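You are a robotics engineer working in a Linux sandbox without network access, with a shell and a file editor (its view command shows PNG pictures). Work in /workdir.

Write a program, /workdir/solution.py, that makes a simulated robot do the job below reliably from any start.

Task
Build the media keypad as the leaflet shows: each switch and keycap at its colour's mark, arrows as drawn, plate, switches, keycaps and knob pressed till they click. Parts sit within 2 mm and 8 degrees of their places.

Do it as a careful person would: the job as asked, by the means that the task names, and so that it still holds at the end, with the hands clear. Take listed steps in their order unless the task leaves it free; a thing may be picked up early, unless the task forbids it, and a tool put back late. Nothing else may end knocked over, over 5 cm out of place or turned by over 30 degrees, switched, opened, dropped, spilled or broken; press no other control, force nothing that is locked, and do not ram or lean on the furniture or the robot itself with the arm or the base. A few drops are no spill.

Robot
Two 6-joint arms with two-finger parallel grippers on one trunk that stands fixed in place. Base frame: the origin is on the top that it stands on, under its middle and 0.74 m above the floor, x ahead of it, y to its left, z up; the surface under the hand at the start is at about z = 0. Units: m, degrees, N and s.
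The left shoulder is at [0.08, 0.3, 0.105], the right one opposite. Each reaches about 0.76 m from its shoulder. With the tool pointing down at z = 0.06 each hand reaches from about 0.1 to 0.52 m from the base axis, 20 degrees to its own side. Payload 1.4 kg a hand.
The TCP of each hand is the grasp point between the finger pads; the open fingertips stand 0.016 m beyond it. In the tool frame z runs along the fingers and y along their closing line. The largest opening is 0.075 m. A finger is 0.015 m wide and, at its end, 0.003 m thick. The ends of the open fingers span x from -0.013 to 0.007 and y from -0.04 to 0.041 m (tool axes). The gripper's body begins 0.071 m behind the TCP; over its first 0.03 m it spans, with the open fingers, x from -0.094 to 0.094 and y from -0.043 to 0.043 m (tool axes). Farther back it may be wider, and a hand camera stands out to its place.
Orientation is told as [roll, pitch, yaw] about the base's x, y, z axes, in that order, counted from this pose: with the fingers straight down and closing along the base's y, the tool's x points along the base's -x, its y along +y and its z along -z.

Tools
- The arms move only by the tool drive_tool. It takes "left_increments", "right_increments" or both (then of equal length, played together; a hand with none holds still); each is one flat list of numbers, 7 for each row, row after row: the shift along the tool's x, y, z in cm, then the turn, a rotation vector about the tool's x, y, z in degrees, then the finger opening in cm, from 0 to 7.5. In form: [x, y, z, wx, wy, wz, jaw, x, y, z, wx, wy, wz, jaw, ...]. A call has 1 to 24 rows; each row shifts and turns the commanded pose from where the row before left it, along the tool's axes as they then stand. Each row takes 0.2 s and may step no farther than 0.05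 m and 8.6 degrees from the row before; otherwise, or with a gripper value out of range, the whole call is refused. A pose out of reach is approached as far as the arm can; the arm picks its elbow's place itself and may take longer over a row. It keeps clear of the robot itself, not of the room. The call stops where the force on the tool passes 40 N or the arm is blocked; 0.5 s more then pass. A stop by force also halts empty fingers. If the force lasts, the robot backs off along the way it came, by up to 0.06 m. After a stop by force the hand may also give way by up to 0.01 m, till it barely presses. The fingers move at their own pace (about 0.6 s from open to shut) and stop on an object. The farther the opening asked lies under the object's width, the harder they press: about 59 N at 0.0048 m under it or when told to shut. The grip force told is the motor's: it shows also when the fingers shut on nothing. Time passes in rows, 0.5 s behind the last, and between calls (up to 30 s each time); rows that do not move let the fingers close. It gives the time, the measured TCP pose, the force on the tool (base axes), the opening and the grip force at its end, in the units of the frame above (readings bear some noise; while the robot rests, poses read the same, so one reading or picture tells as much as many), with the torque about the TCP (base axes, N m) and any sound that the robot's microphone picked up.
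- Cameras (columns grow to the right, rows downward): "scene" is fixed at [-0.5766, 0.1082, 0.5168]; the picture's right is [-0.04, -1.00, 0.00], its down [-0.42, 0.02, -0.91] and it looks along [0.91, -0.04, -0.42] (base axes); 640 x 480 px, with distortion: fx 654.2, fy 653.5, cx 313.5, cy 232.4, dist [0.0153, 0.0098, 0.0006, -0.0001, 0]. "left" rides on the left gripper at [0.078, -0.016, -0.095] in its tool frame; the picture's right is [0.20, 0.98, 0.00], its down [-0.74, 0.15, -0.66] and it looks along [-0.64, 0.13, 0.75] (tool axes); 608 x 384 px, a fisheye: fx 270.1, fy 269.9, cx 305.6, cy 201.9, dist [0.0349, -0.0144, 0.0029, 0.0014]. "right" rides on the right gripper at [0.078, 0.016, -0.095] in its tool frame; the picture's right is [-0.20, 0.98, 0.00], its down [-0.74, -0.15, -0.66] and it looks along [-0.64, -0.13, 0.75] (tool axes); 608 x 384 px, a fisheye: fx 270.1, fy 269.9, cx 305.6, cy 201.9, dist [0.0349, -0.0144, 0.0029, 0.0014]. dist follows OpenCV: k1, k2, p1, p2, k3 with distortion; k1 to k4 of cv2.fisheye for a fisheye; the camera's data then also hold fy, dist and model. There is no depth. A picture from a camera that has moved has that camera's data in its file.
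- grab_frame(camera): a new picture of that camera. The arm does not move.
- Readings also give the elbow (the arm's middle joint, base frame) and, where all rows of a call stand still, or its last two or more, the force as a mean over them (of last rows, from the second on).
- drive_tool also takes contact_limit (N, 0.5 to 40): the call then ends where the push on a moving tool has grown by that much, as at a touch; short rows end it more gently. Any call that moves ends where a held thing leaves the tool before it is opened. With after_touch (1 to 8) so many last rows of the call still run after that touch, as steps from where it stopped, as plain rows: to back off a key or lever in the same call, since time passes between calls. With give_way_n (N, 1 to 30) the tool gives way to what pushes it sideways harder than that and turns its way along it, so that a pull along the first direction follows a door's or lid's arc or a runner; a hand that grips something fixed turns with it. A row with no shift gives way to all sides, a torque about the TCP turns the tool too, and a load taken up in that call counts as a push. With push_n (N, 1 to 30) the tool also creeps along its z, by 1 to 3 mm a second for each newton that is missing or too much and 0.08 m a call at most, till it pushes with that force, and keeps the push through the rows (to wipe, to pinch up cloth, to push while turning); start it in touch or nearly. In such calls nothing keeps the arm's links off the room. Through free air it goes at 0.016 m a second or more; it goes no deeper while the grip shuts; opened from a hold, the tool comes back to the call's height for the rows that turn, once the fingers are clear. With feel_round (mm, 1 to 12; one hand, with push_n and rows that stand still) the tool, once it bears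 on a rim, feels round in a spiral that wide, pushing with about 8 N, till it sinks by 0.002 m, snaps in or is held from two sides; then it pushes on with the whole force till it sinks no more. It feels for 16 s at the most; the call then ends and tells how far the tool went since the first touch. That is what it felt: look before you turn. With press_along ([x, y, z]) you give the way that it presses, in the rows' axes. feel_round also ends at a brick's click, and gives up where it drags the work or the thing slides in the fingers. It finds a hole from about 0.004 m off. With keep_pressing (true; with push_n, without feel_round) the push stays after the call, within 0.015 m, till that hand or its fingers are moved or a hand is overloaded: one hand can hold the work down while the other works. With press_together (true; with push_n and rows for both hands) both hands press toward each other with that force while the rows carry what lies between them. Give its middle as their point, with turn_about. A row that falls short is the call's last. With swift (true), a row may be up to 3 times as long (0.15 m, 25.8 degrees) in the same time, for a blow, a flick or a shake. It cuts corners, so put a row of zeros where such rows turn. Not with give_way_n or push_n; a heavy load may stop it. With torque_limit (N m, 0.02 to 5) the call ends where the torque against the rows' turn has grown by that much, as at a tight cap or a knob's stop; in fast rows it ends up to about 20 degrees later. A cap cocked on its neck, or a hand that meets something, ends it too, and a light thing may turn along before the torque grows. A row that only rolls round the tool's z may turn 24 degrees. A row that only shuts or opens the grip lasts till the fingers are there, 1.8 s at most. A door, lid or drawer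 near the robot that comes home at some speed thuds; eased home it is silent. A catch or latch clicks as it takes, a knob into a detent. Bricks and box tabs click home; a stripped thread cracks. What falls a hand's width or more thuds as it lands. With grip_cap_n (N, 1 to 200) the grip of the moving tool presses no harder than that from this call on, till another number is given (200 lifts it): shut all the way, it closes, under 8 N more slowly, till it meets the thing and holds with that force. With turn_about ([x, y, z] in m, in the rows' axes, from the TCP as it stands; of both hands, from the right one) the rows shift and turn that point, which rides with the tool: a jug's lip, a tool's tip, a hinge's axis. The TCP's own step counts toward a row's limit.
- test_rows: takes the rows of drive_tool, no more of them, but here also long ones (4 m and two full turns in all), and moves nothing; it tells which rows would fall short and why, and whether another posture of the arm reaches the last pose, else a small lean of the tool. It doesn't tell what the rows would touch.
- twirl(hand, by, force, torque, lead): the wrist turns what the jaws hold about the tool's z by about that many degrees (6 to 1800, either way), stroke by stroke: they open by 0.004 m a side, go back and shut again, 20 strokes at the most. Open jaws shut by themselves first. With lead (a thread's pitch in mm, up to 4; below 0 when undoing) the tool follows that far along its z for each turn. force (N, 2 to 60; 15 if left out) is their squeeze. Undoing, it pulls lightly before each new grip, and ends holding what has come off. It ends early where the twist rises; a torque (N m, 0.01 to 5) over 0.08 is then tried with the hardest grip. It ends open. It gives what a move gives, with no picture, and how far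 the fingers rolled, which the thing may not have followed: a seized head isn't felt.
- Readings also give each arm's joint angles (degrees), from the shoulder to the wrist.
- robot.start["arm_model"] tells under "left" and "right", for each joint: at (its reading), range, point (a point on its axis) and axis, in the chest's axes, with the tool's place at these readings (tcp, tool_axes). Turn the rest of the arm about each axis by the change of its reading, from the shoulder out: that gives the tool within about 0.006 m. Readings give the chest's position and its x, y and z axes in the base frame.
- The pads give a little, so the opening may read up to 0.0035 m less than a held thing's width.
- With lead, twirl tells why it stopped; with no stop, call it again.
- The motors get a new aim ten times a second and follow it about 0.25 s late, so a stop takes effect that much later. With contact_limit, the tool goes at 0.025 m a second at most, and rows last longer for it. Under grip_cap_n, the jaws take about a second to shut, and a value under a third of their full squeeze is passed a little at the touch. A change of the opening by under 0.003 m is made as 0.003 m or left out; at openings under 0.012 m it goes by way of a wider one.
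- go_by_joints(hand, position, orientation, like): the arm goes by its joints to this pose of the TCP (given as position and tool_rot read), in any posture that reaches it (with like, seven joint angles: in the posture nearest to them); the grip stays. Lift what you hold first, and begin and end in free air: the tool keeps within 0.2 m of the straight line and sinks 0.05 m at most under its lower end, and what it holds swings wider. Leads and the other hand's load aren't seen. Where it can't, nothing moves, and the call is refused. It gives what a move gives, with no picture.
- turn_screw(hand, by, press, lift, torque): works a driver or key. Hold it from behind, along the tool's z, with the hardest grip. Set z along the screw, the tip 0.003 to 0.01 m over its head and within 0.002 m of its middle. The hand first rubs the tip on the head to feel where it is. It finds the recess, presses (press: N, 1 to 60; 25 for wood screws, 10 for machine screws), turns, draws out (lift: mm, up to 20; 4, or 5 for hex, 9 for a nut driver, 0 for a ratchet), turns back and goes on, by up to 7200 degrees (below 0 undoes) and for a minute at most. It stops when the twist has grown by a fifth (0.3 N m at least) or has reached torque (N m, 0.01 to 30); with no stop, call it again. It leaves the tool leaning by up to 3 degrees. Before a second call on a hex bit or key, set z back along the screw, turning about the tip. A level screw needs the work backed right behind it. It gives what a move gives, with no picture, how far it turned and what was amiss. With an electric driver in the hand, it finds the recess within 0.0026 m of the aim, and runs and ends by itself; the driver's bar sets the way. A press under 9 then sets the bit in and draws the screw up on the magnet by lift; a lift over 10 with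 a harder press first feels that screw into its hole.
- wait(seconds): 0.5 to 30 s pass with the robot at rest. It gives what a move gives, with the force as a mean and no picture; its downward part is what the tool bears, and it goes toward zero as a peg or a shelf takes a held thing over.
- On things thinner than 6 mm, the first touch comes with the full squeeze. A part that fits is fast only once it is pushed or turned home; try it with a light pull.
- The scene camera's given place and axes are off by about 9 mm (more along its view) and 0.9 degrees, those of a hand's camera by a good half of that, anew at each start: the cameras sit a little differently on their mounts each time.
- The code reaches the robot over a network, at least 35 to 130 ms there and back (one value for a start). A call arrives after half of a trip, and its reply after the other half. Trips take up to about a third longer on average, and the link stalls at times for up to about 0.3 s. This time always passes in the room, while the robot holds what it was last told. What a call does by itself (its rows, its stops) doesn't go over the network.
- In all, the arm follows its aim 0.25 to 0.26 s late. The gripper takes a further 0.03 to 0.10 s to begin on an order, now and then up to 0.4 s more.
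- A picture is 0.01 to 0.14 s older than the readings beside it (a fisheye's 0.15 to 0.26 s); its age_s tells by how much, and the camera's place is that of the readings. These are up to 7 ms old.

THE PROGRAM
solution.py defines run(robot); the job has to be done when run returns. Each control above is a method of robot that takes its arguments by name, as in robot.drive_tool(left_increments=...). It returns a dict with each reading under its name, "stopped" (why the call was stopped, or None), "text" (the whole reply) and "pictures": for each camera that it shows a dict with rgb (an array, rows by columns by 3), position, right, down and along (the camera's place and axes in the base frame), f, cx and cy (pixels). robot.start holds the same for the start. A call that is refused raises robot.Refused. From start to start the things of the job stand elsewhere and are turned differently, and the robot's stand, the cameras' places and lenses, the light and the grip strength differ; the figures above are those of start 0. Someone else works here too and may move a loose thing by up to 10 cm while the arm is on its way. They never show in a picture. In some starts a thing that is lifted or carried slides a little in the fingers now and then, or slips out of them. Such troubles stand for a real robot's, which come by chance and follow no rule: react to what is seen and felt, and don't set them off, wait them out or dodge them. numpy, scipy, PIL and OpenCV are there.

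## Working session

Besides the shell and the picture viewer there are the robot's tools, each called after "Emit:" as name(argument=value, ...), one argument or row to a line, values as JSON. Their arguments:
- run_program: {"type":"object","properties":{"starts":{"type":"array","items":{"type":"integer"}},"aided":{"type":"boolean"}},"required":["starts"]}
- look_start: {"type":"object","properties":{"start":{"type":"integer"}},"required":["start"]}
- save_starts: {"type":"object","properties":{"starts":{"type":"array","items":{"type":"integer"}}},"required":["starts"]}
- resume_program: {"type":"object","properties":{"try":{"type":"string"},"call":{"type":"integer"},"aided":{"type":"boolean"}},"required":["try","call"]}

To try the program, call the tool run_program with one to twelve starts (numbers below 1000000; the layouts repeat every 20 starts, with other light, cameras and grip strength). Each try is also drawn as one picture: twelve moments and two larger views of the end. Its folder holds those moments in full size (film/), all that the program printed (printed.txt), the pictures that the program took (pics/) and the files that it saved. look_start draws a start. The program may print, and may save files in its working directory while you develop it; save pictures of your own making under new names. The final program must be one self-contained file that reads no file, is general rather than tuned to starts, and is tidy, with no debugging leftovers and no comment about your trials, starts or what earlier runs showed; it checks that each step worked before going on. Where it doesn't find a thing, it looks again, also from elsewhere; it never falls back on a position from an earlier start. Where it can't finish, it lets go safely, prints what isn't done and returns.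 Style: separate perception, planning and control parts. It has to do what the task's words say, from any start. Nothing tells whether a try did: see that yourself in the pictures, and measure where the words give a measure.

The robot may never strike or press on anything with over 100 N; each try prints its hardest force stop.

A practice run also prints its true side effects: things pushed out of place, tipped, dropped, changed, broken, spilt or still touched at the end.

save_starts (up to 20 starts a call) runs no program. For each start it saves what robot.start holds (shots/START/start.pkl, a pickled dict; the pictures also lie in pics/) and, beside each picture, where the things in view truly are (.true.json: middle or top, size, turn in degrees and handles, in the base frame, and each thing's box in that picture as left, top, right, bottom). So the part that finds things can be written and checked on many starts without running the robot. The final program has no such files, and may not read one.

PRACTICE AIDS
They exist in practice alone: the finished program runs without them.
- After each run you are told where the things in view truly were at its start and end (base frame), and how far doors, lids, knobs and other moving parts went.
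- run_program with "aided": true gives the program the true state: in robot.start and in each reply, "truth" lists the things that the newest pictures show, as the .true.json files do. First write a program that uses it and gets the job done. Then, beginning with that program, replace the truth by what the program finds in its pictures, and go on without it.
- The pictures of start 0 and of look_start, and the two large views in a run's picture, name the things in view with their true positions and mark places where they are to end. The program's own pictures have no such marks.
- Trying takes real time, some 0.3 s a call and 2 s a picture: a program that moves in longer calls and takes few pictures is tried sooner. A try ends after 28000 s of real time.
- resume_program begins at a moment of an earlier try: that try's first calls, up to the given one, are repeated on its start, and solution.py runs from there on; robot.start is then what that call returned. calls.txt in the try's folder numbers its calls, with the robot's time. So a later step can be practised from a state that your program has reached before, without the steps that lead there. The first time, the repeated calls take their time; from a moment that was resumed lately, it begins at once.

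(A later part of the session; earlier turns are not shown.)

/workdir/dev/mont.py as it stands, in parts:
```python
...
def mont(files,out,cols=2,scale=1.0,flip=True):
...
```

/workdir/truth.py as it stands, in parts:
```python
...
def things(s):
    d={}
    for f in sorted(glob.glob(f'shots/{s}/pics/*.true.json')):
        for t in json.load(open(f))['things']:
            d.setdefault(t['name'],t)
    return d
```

View /workdir/v/a.png

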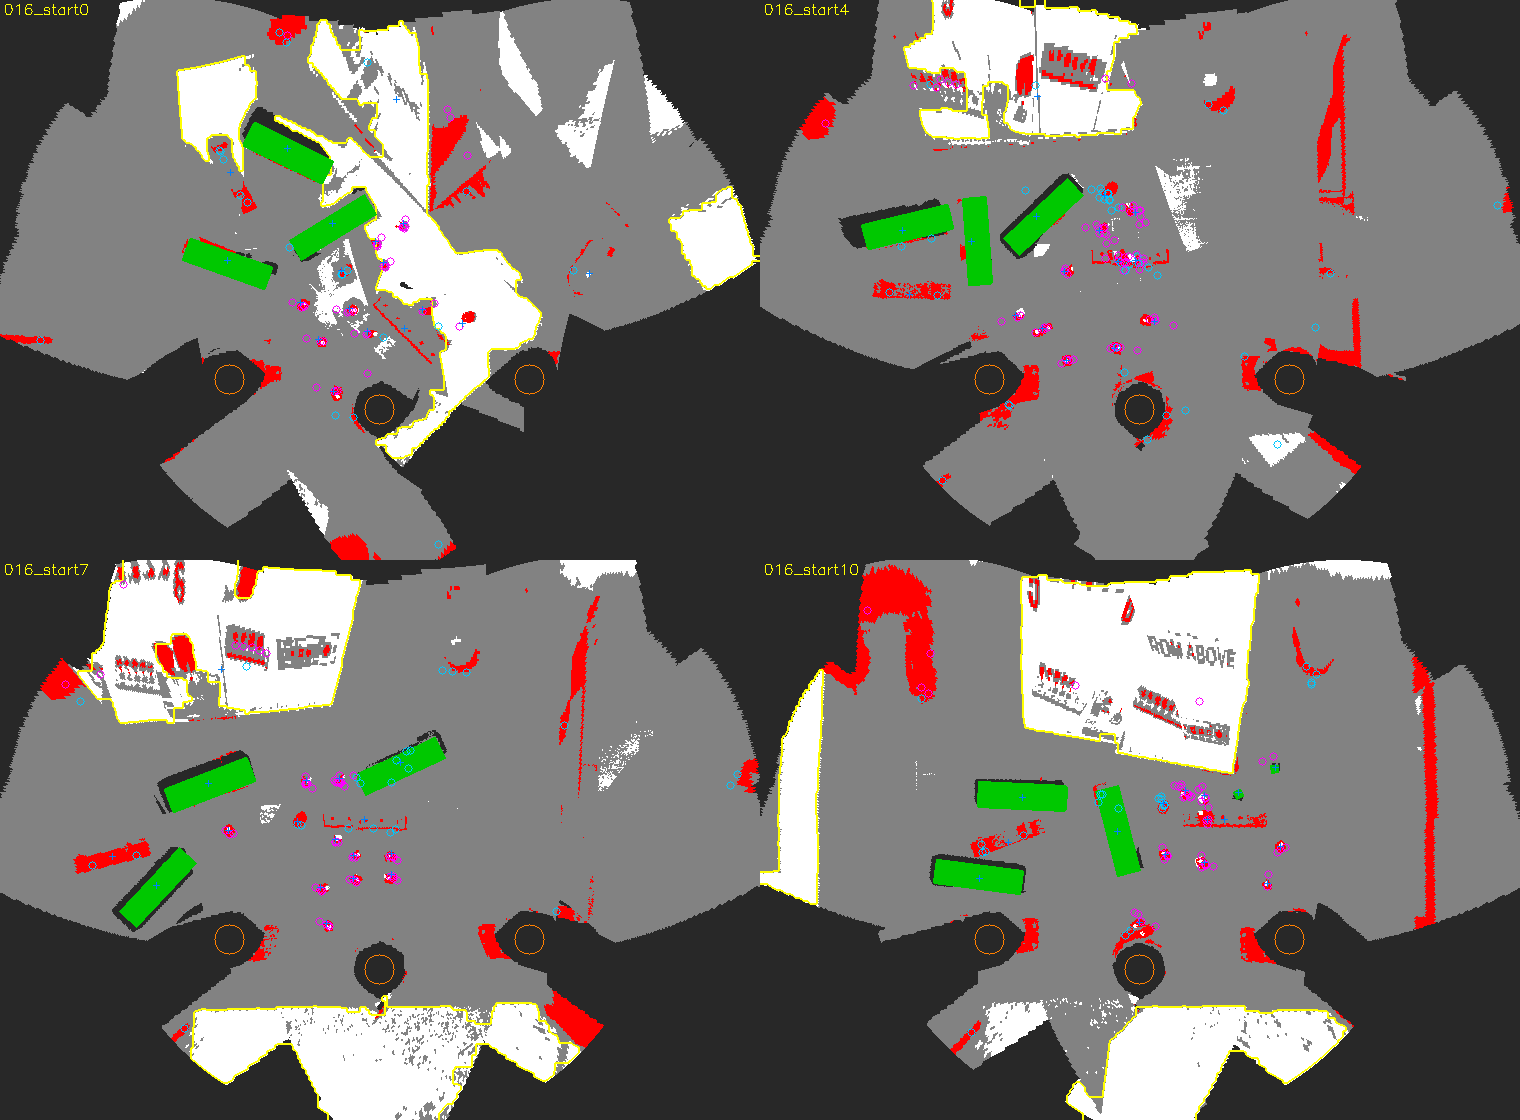

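```bash
cd /workdir; ls runs | tail -12; cat dev/load.py dev/tr.py dev/again.py dev/gm.py dev/smoke.py dev/pk.py
```

```text
012_start4
013_start12
013_start4
014_start4
015_start10
015_start14
015_start8
016_start0
016_start10
016_start4
016_start7
017_start4
import glob,sys
def source(upto='z'):
    return ''.join(open(f).read() for f in sorted(glob.glob('/workdir/src/*.py')) if f.split('/')[-1][0]<=upto)
"""trace: python tr.py RUN k0 k1"""
import sys
from again import *
run,k0,k1=sys.argv[1],int(sys.argv[2]),int(sys.argv[3])
def patch(s): return s+'''
_nr=note_reply
def note_reply(arm,d):
    r=REC[0]; e=r.log[-1]; n=len(e[1].get(arm.side+'_increments',[]))//7
    note('      ',arm.side[0],n,'q',arm.joints,'lead',arm.aim-arm.joints,'p',apply(arm.pose,TIP).round(1),'F',arm.force,'w',arm.opening); _nr(arm,d)
'''
again(run,k1,quiet=k0,patch=patch)
"""replays a recorded run offline: again(run, upto, current=False, quiet=0) -> namespace"""
import pickle,sys,os,cv2,numpy as np
class Stop(BaseException): pass
class Replay:
    offline=True
    class Refused(Exception): pass
    def __init__(s,run,upto=None):
        s.L=pickle.load(open(f'/workdir/runs/{run}/rec.pkl','rb')); s.k=0; s.upto=upto or len(s.L)-1; s.start=s.get(0)
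    def get(s,k):
        d=dict(s.L[k][2])
        if d.get('pictures'): d['pictures']={c:{**p,'rgb':cv2.imdecode(p['rgb'],-1)} for c,p in d['pictures'].items()}
        return d
    def __getattr__(s,name):
        def call(**kw):
            s.k+=1
            if s.k>s.upto: raise Stop()
            if s.L[s.k][0]!=name: print('DIVERGED at',s.k,name,s.L[s.k][0]); raise Stop()
            if 'refused' in s.L[s.k][2]: raise s.Refused(s.L[s.k][2]['refused'])
            return s.get(s.k)
        return call
def again(run,upto=None,current=False,quiet=10**9,patch=None):
    N={'__name__':'x'}; src=open('/workdir/solution.py' if current else f'/workdir/runs/{run}/solution.py').read()
    if patch: src=patch(src)
    open('/tmp/again_src.py','w').write(src)
    exec(compile(src,'/tmp/again_src.py','exec'),N); exec(open('/workdir/dev/dbg.py').read(),N); N['QUIET'][0]=quiet
    try: N['run'](Replay(run,upto))
    except Stop: pass
    return N
def sheet(N,picks,half=(150,100),s=2,cols=3,out='/workdir/v/a.png',dots=True):
    ims=[]
    for k,pat in picks:
        F=[f for f in N['FITS'] if f[0]==k]; mine=[f for f in F if pat in f[1]]
        if not mine: print('no fit',k,pat); continue
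        v=mine[0][2]; u,w=v.project(N['apply'](mine[0][3].pose,[0,0,8])).astype(int).clip(0,(607,383))
        im=N['show'](v,[f[3] for f in (F if dots=='all' else mine)] if dots else [],s,(u-half[0],w-half[1],u+half[0],w+half[1])); cv2.putText(im,f'{k} {mine[0][1]} {mine[0][3].support:.2f}',(3,14),0,.5,(0,255,255),1); ims.append(im)
    N['tile'](ims,out,cols)
if __name__=='__main__':
    picks=eval(sys.argv[2]); N=again(sys.argv[1],max(k for k,_ in picks)); sheet(N,picks,**eval('dict(%s)'%(sys.argv[3] if len(sys.argv)>3 else '')))
"""ground map: python gm.py RUN k [RUN k ...]"""
import sys
from again import *
def draw(N):
    job=N['JOB'][0]; g=job.sight.ground
    im=np.array([(40,40,40),(130,130,130),(0,0,255),(255,255,255)],np.uint8)[g.labels]
    t=g.depth_in_tall(); im[np.abs(t)<2.5]=(0,255,255)
    room=job.planner.room(); im[room.tops>0]=(0,200,0)
    for b in job.sight.sightings: cv2.circle(im,tuple(int(v) for v in g.cells(b.at(10))[::-1]),4,(255,0,255) if b.tone!='black' else (255,200,0),1)
    for n,t in N['TRUTH'].items(): cv2.drawMarker(im,tuple(int(v) for v in g.cells(np.array(t['centre'])*1000)[::-1]),(255,128,0),0,7)
    for p in ((60,300),(60,-300),(0,0)): cv2.circle(im,tuple(int(v) for v in g.cells(np.array(p))[::-1]),15,(0,128,255),1)
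    return im[::-1,::-1].copy()
if __name__=='__main__':
    a=sys.argv[1:]; ims=[]
    for run,k in zip(a[::2],a[1::2]):
        N=again(run,int(k),current=bool(os.environ.get('CUR'))); ims.append(draw(N)); cv2.putText(ims[-1],run,(3,14),0,.5,(0,255,255),1)
    N['tile'](ims,'/workdir/v/a.png',2)
import sys,pickle,time
N={'__name__':'x'}; exec(compile(open('/workdir/solution.py').read(),'/workdir/solution.py','exec'),N); globals().update({k:v for k,v in N.items() if k!='__name__'})
class R: pass
for s in sys.argv[1:]:
    r=R(); r.start=pickle.load(open(f'/workdir/shots/{s}/start.pkl','rb'))
    sys.path.insert(0,'/workdir'); import os; os.chdir('/workdir'); from truth import things
    TRUTH.clear(); TRUTH.update(things(s))
    job=Job(r); print('=== start',s); t=time.time()
    for arm in job.arms:
        view=View(r.start['pictures'][arm.side]); job.sight.fit_fingers(arm,view); job.sight.survey(arm,view)
    print(time.time()-t,[(b.tone,b.at(10)[:2].round(),round(b.area),round(b.distance)) for b in job.sight.sightings])
"""pictures of calls: python pk.py RUN cols scale k1 k2 ..."""
import sys,pickle,cv2,numpy as np
from mont import mont
L=pickle.load(open(f'/workdir/runs/{sys.argv[1]}/rec.pkl','rb')); ims=[]
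for k in map(int,sys.argv[4:]):
    for c,p in L[k][2]['pictures'].items():
        im=cv2.imdecode(p['rgb'],-1)[:,:,::-1]
        if c=='scene': continue
        im=im[::-1,::-1].copy(); cv2.putText(im,f'{k} {c}',(3,14),0,.5,(0,255,255),1); ims.append(im)
mont(ims,'/workdir/v/a.png',int(sys.argv[2]),float(sys.argv[3]),flip=False)
```

```bash
cd /workdir; cat dev/mont.py truth.py; python - <<'E'
from truth import things
for s in range(20):
    T=things(s)
    print(s,[(n,[round(x*1000) for x in t['centre']],[round(x*1000) for x in t['size']],t.get('yaw'),t.get('tilt')) for n,t in T.items() if not any(k in n for k in('switch','keycap','knob','case','board'))])
E
cd dev; python - <<'E'
import cv2
from mont import mont
ims=[cv2.imread(f'/workdir/shots/{s}/pics/000_scene.png') for s in range(20)]
print([i is None for i in ims][:3])
mont(ims,'/workdir/v/a.png',5,0.55,flip=False)
E
```

```text
import sys, cv2, numpy as np
def mont(files,out,cols=2,scale=1.0,flip=True):
    ims=[]
    for f in files:
        im=cv2.imread(f) if isinstance(f,str) else f
        if flip: im=im[::-1,::-1].copy()
        if scale!=1: im=cv2.resize(im,None,fx=scale,fy=scale,interpolation=cv2.INTER_CUBIC)
        if isinstance(f,str): cv2.putText(im,f.split('/')[-1][:-4],(3,14),0,0.5,(0,255,255),1)
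        ims.append(im)
    h=max(i.shape[0] for i in ims); w=max(i.shape[1] for i in ims)
    ims=[np.pad(i,((0,h-i.shape[0]),(0,w-i.shape[1]),(0,0))) for i in ims]
    while len(ims)%cols: ims.append(np.zeros_like(ims[0]))
    cv2.imwrite(out,np.vstack([np.hstack(ims[i:i+cols]) for i in range(0,len(ims),cols)]))
if __name__=='__main__':
    mont(sys.argv[4:],sys.argv[1],int(sys.argv[2]),float(sys.argv[3]))
import json,glob
def things(s):
    d={}
    for f in sorted(glob.glob(f'shots/{s}/pics/*.true.json')):
        for t in json.load(open(f))['things']:
            d.setdefault(t['name'],t)
    return d
0 [('computer mouse', [272, -421, 19], [63, 112, 38], -120.0, 0)]
1 [('computer mouse', [307, -386, 19], [63, 112, 38], -120.0, 0)]
2 [('plate rest', [504, 280, 7], [150, 30, 14], -135.0, 0), ('computer mouse', [272, -421, 19], [63, 112, 38], -120.0, 0)]
3 [('computer mouse', [307, -386, 19], [63, 112, 38], -120.0, 0)]
4 [('plate rest', [358, 474, 7], [150, 30, 14], -76.0, 0), ('leaflet', [626, 204, 133], [420, 193, 265], -88.0, 0)]
5 [('headphones', [630, 284, 37], [165, 183, 73], -102.0, 0), ('plate rest', [378, 53, 7], [150, 30, 14], -102.0, 0)]
6 [('plate rest', [514, 241, 7], [150, 30, 14], -99.0, 0)]
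7 [('plate rest', [371, 341, 7], [150, 30, 14], -69.0, 0), ('leaflet', [600, 315, 133], [420, 193, 265], -84.0, 0)]
8 [('headphones', [630, 284, 37], [165, 183, 73], -102.0, 0)]
9 [('plate rest', [478, 179, 7], [150, 30, 14], -128.0, 0)]
10 [('plate rest', [344, 234, 7], [150, 30, 14], -92.0, 0)]
11 [('computer mouse', [307, -386, 19], [63, 112, 38], -120.0, 0)]
12 [('computer mouse', [307, -386, 19], [63, 112, 38], -120.0, 0), ('plate rest', [537, 278, 7], [150, 30, 14], -152.0, 0)]
13 [('plate rest', [530, 216, 7], [150, 30, 14], -111.0, 0), ('computer mouse', [307, -386, 19], [63, 112, 38], -120.0, 0), ('leaflet', [641, -15, 133], [420, 193, 265], -135.0, 0)]
14 [('plate rest', [308, 268, 7], [150, 30, 14], -79.0, 0)]
15 [('headphones', [245, 434, 37], [165, 183, 73], -57.0, 0)]
16 [('computer mouse', [272, -421, 19], [63, 112, 38], -120.0, 0)]
17 [('plate rest', [362, 341, 7], [150, 30, 14], -62.0, 0), ('leaflet', [579, 194, 133], [420, 193, 265], -93.0, 0)]
18 [('leaflet', [611, 258, 133], [420, 193, 265], -90.0, 0), ('plate rest', [339, 474, 7], [150, 30, 14], -91.0, 0)]
19 [('headphones', [245, 363, 37], [165, 183, 73], -57.0, 0)]
[False, False, False]
```

View /workdir/v/a.png

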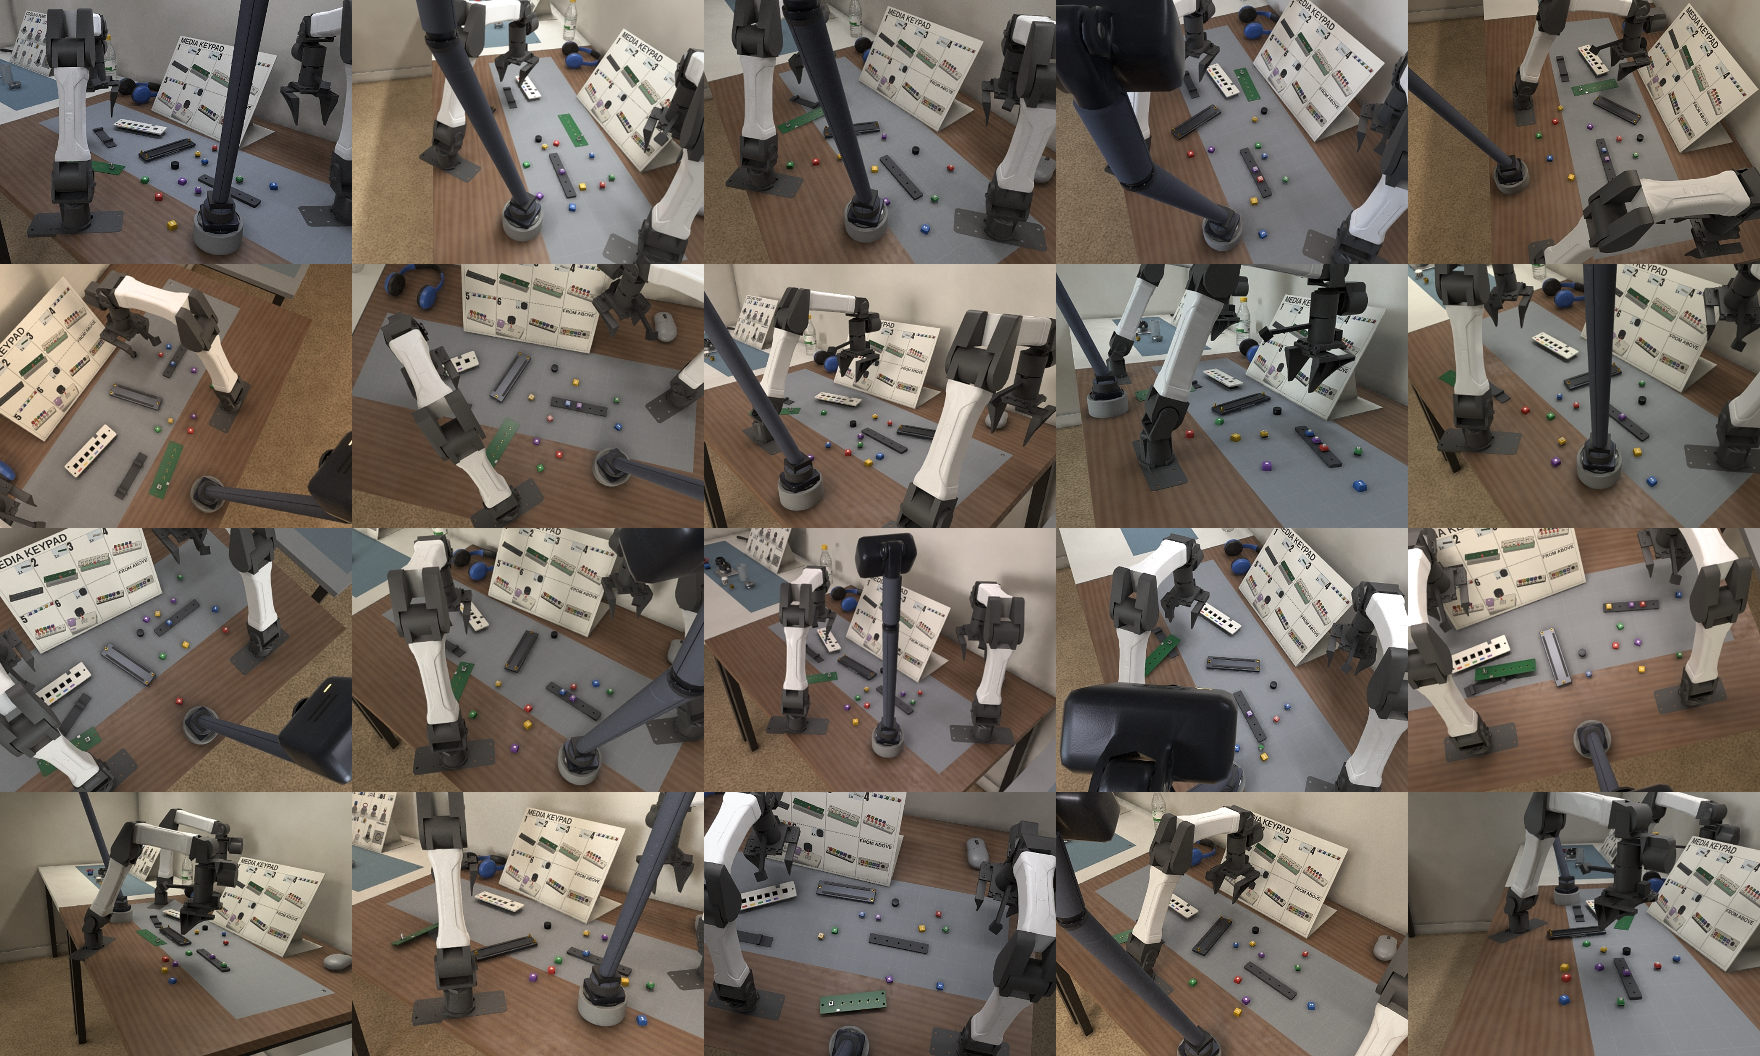

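```bash
cd /workdir/dev; python - <<'E'
import pickle,cv2,numpy as np
from mont import mont
ims=[]
for run in ('016_start0','016_start10'):
    L=pickle.load(open(f'/workdir/runs/{run}/rec.pkl','rb'))
    n=0
    for k,e in enumerate(L):
        for c,p in (e[2].get('pictures') or {}).items():
            if c=='scene' or n>=12: continue
            im=cv2.imdecode(p['rgb'],-1)[:,:,::-1][::-1,::-1].copy(); cv2.putText(im,f'{run[4:]} {k} {c}',(3,24),0,.9,(0,255,255),2); ims.append(im); n+=1
mont(ims,'/workdir/v/a.png',6,0.5,flip=False)
E
```

```text
(no output)
```

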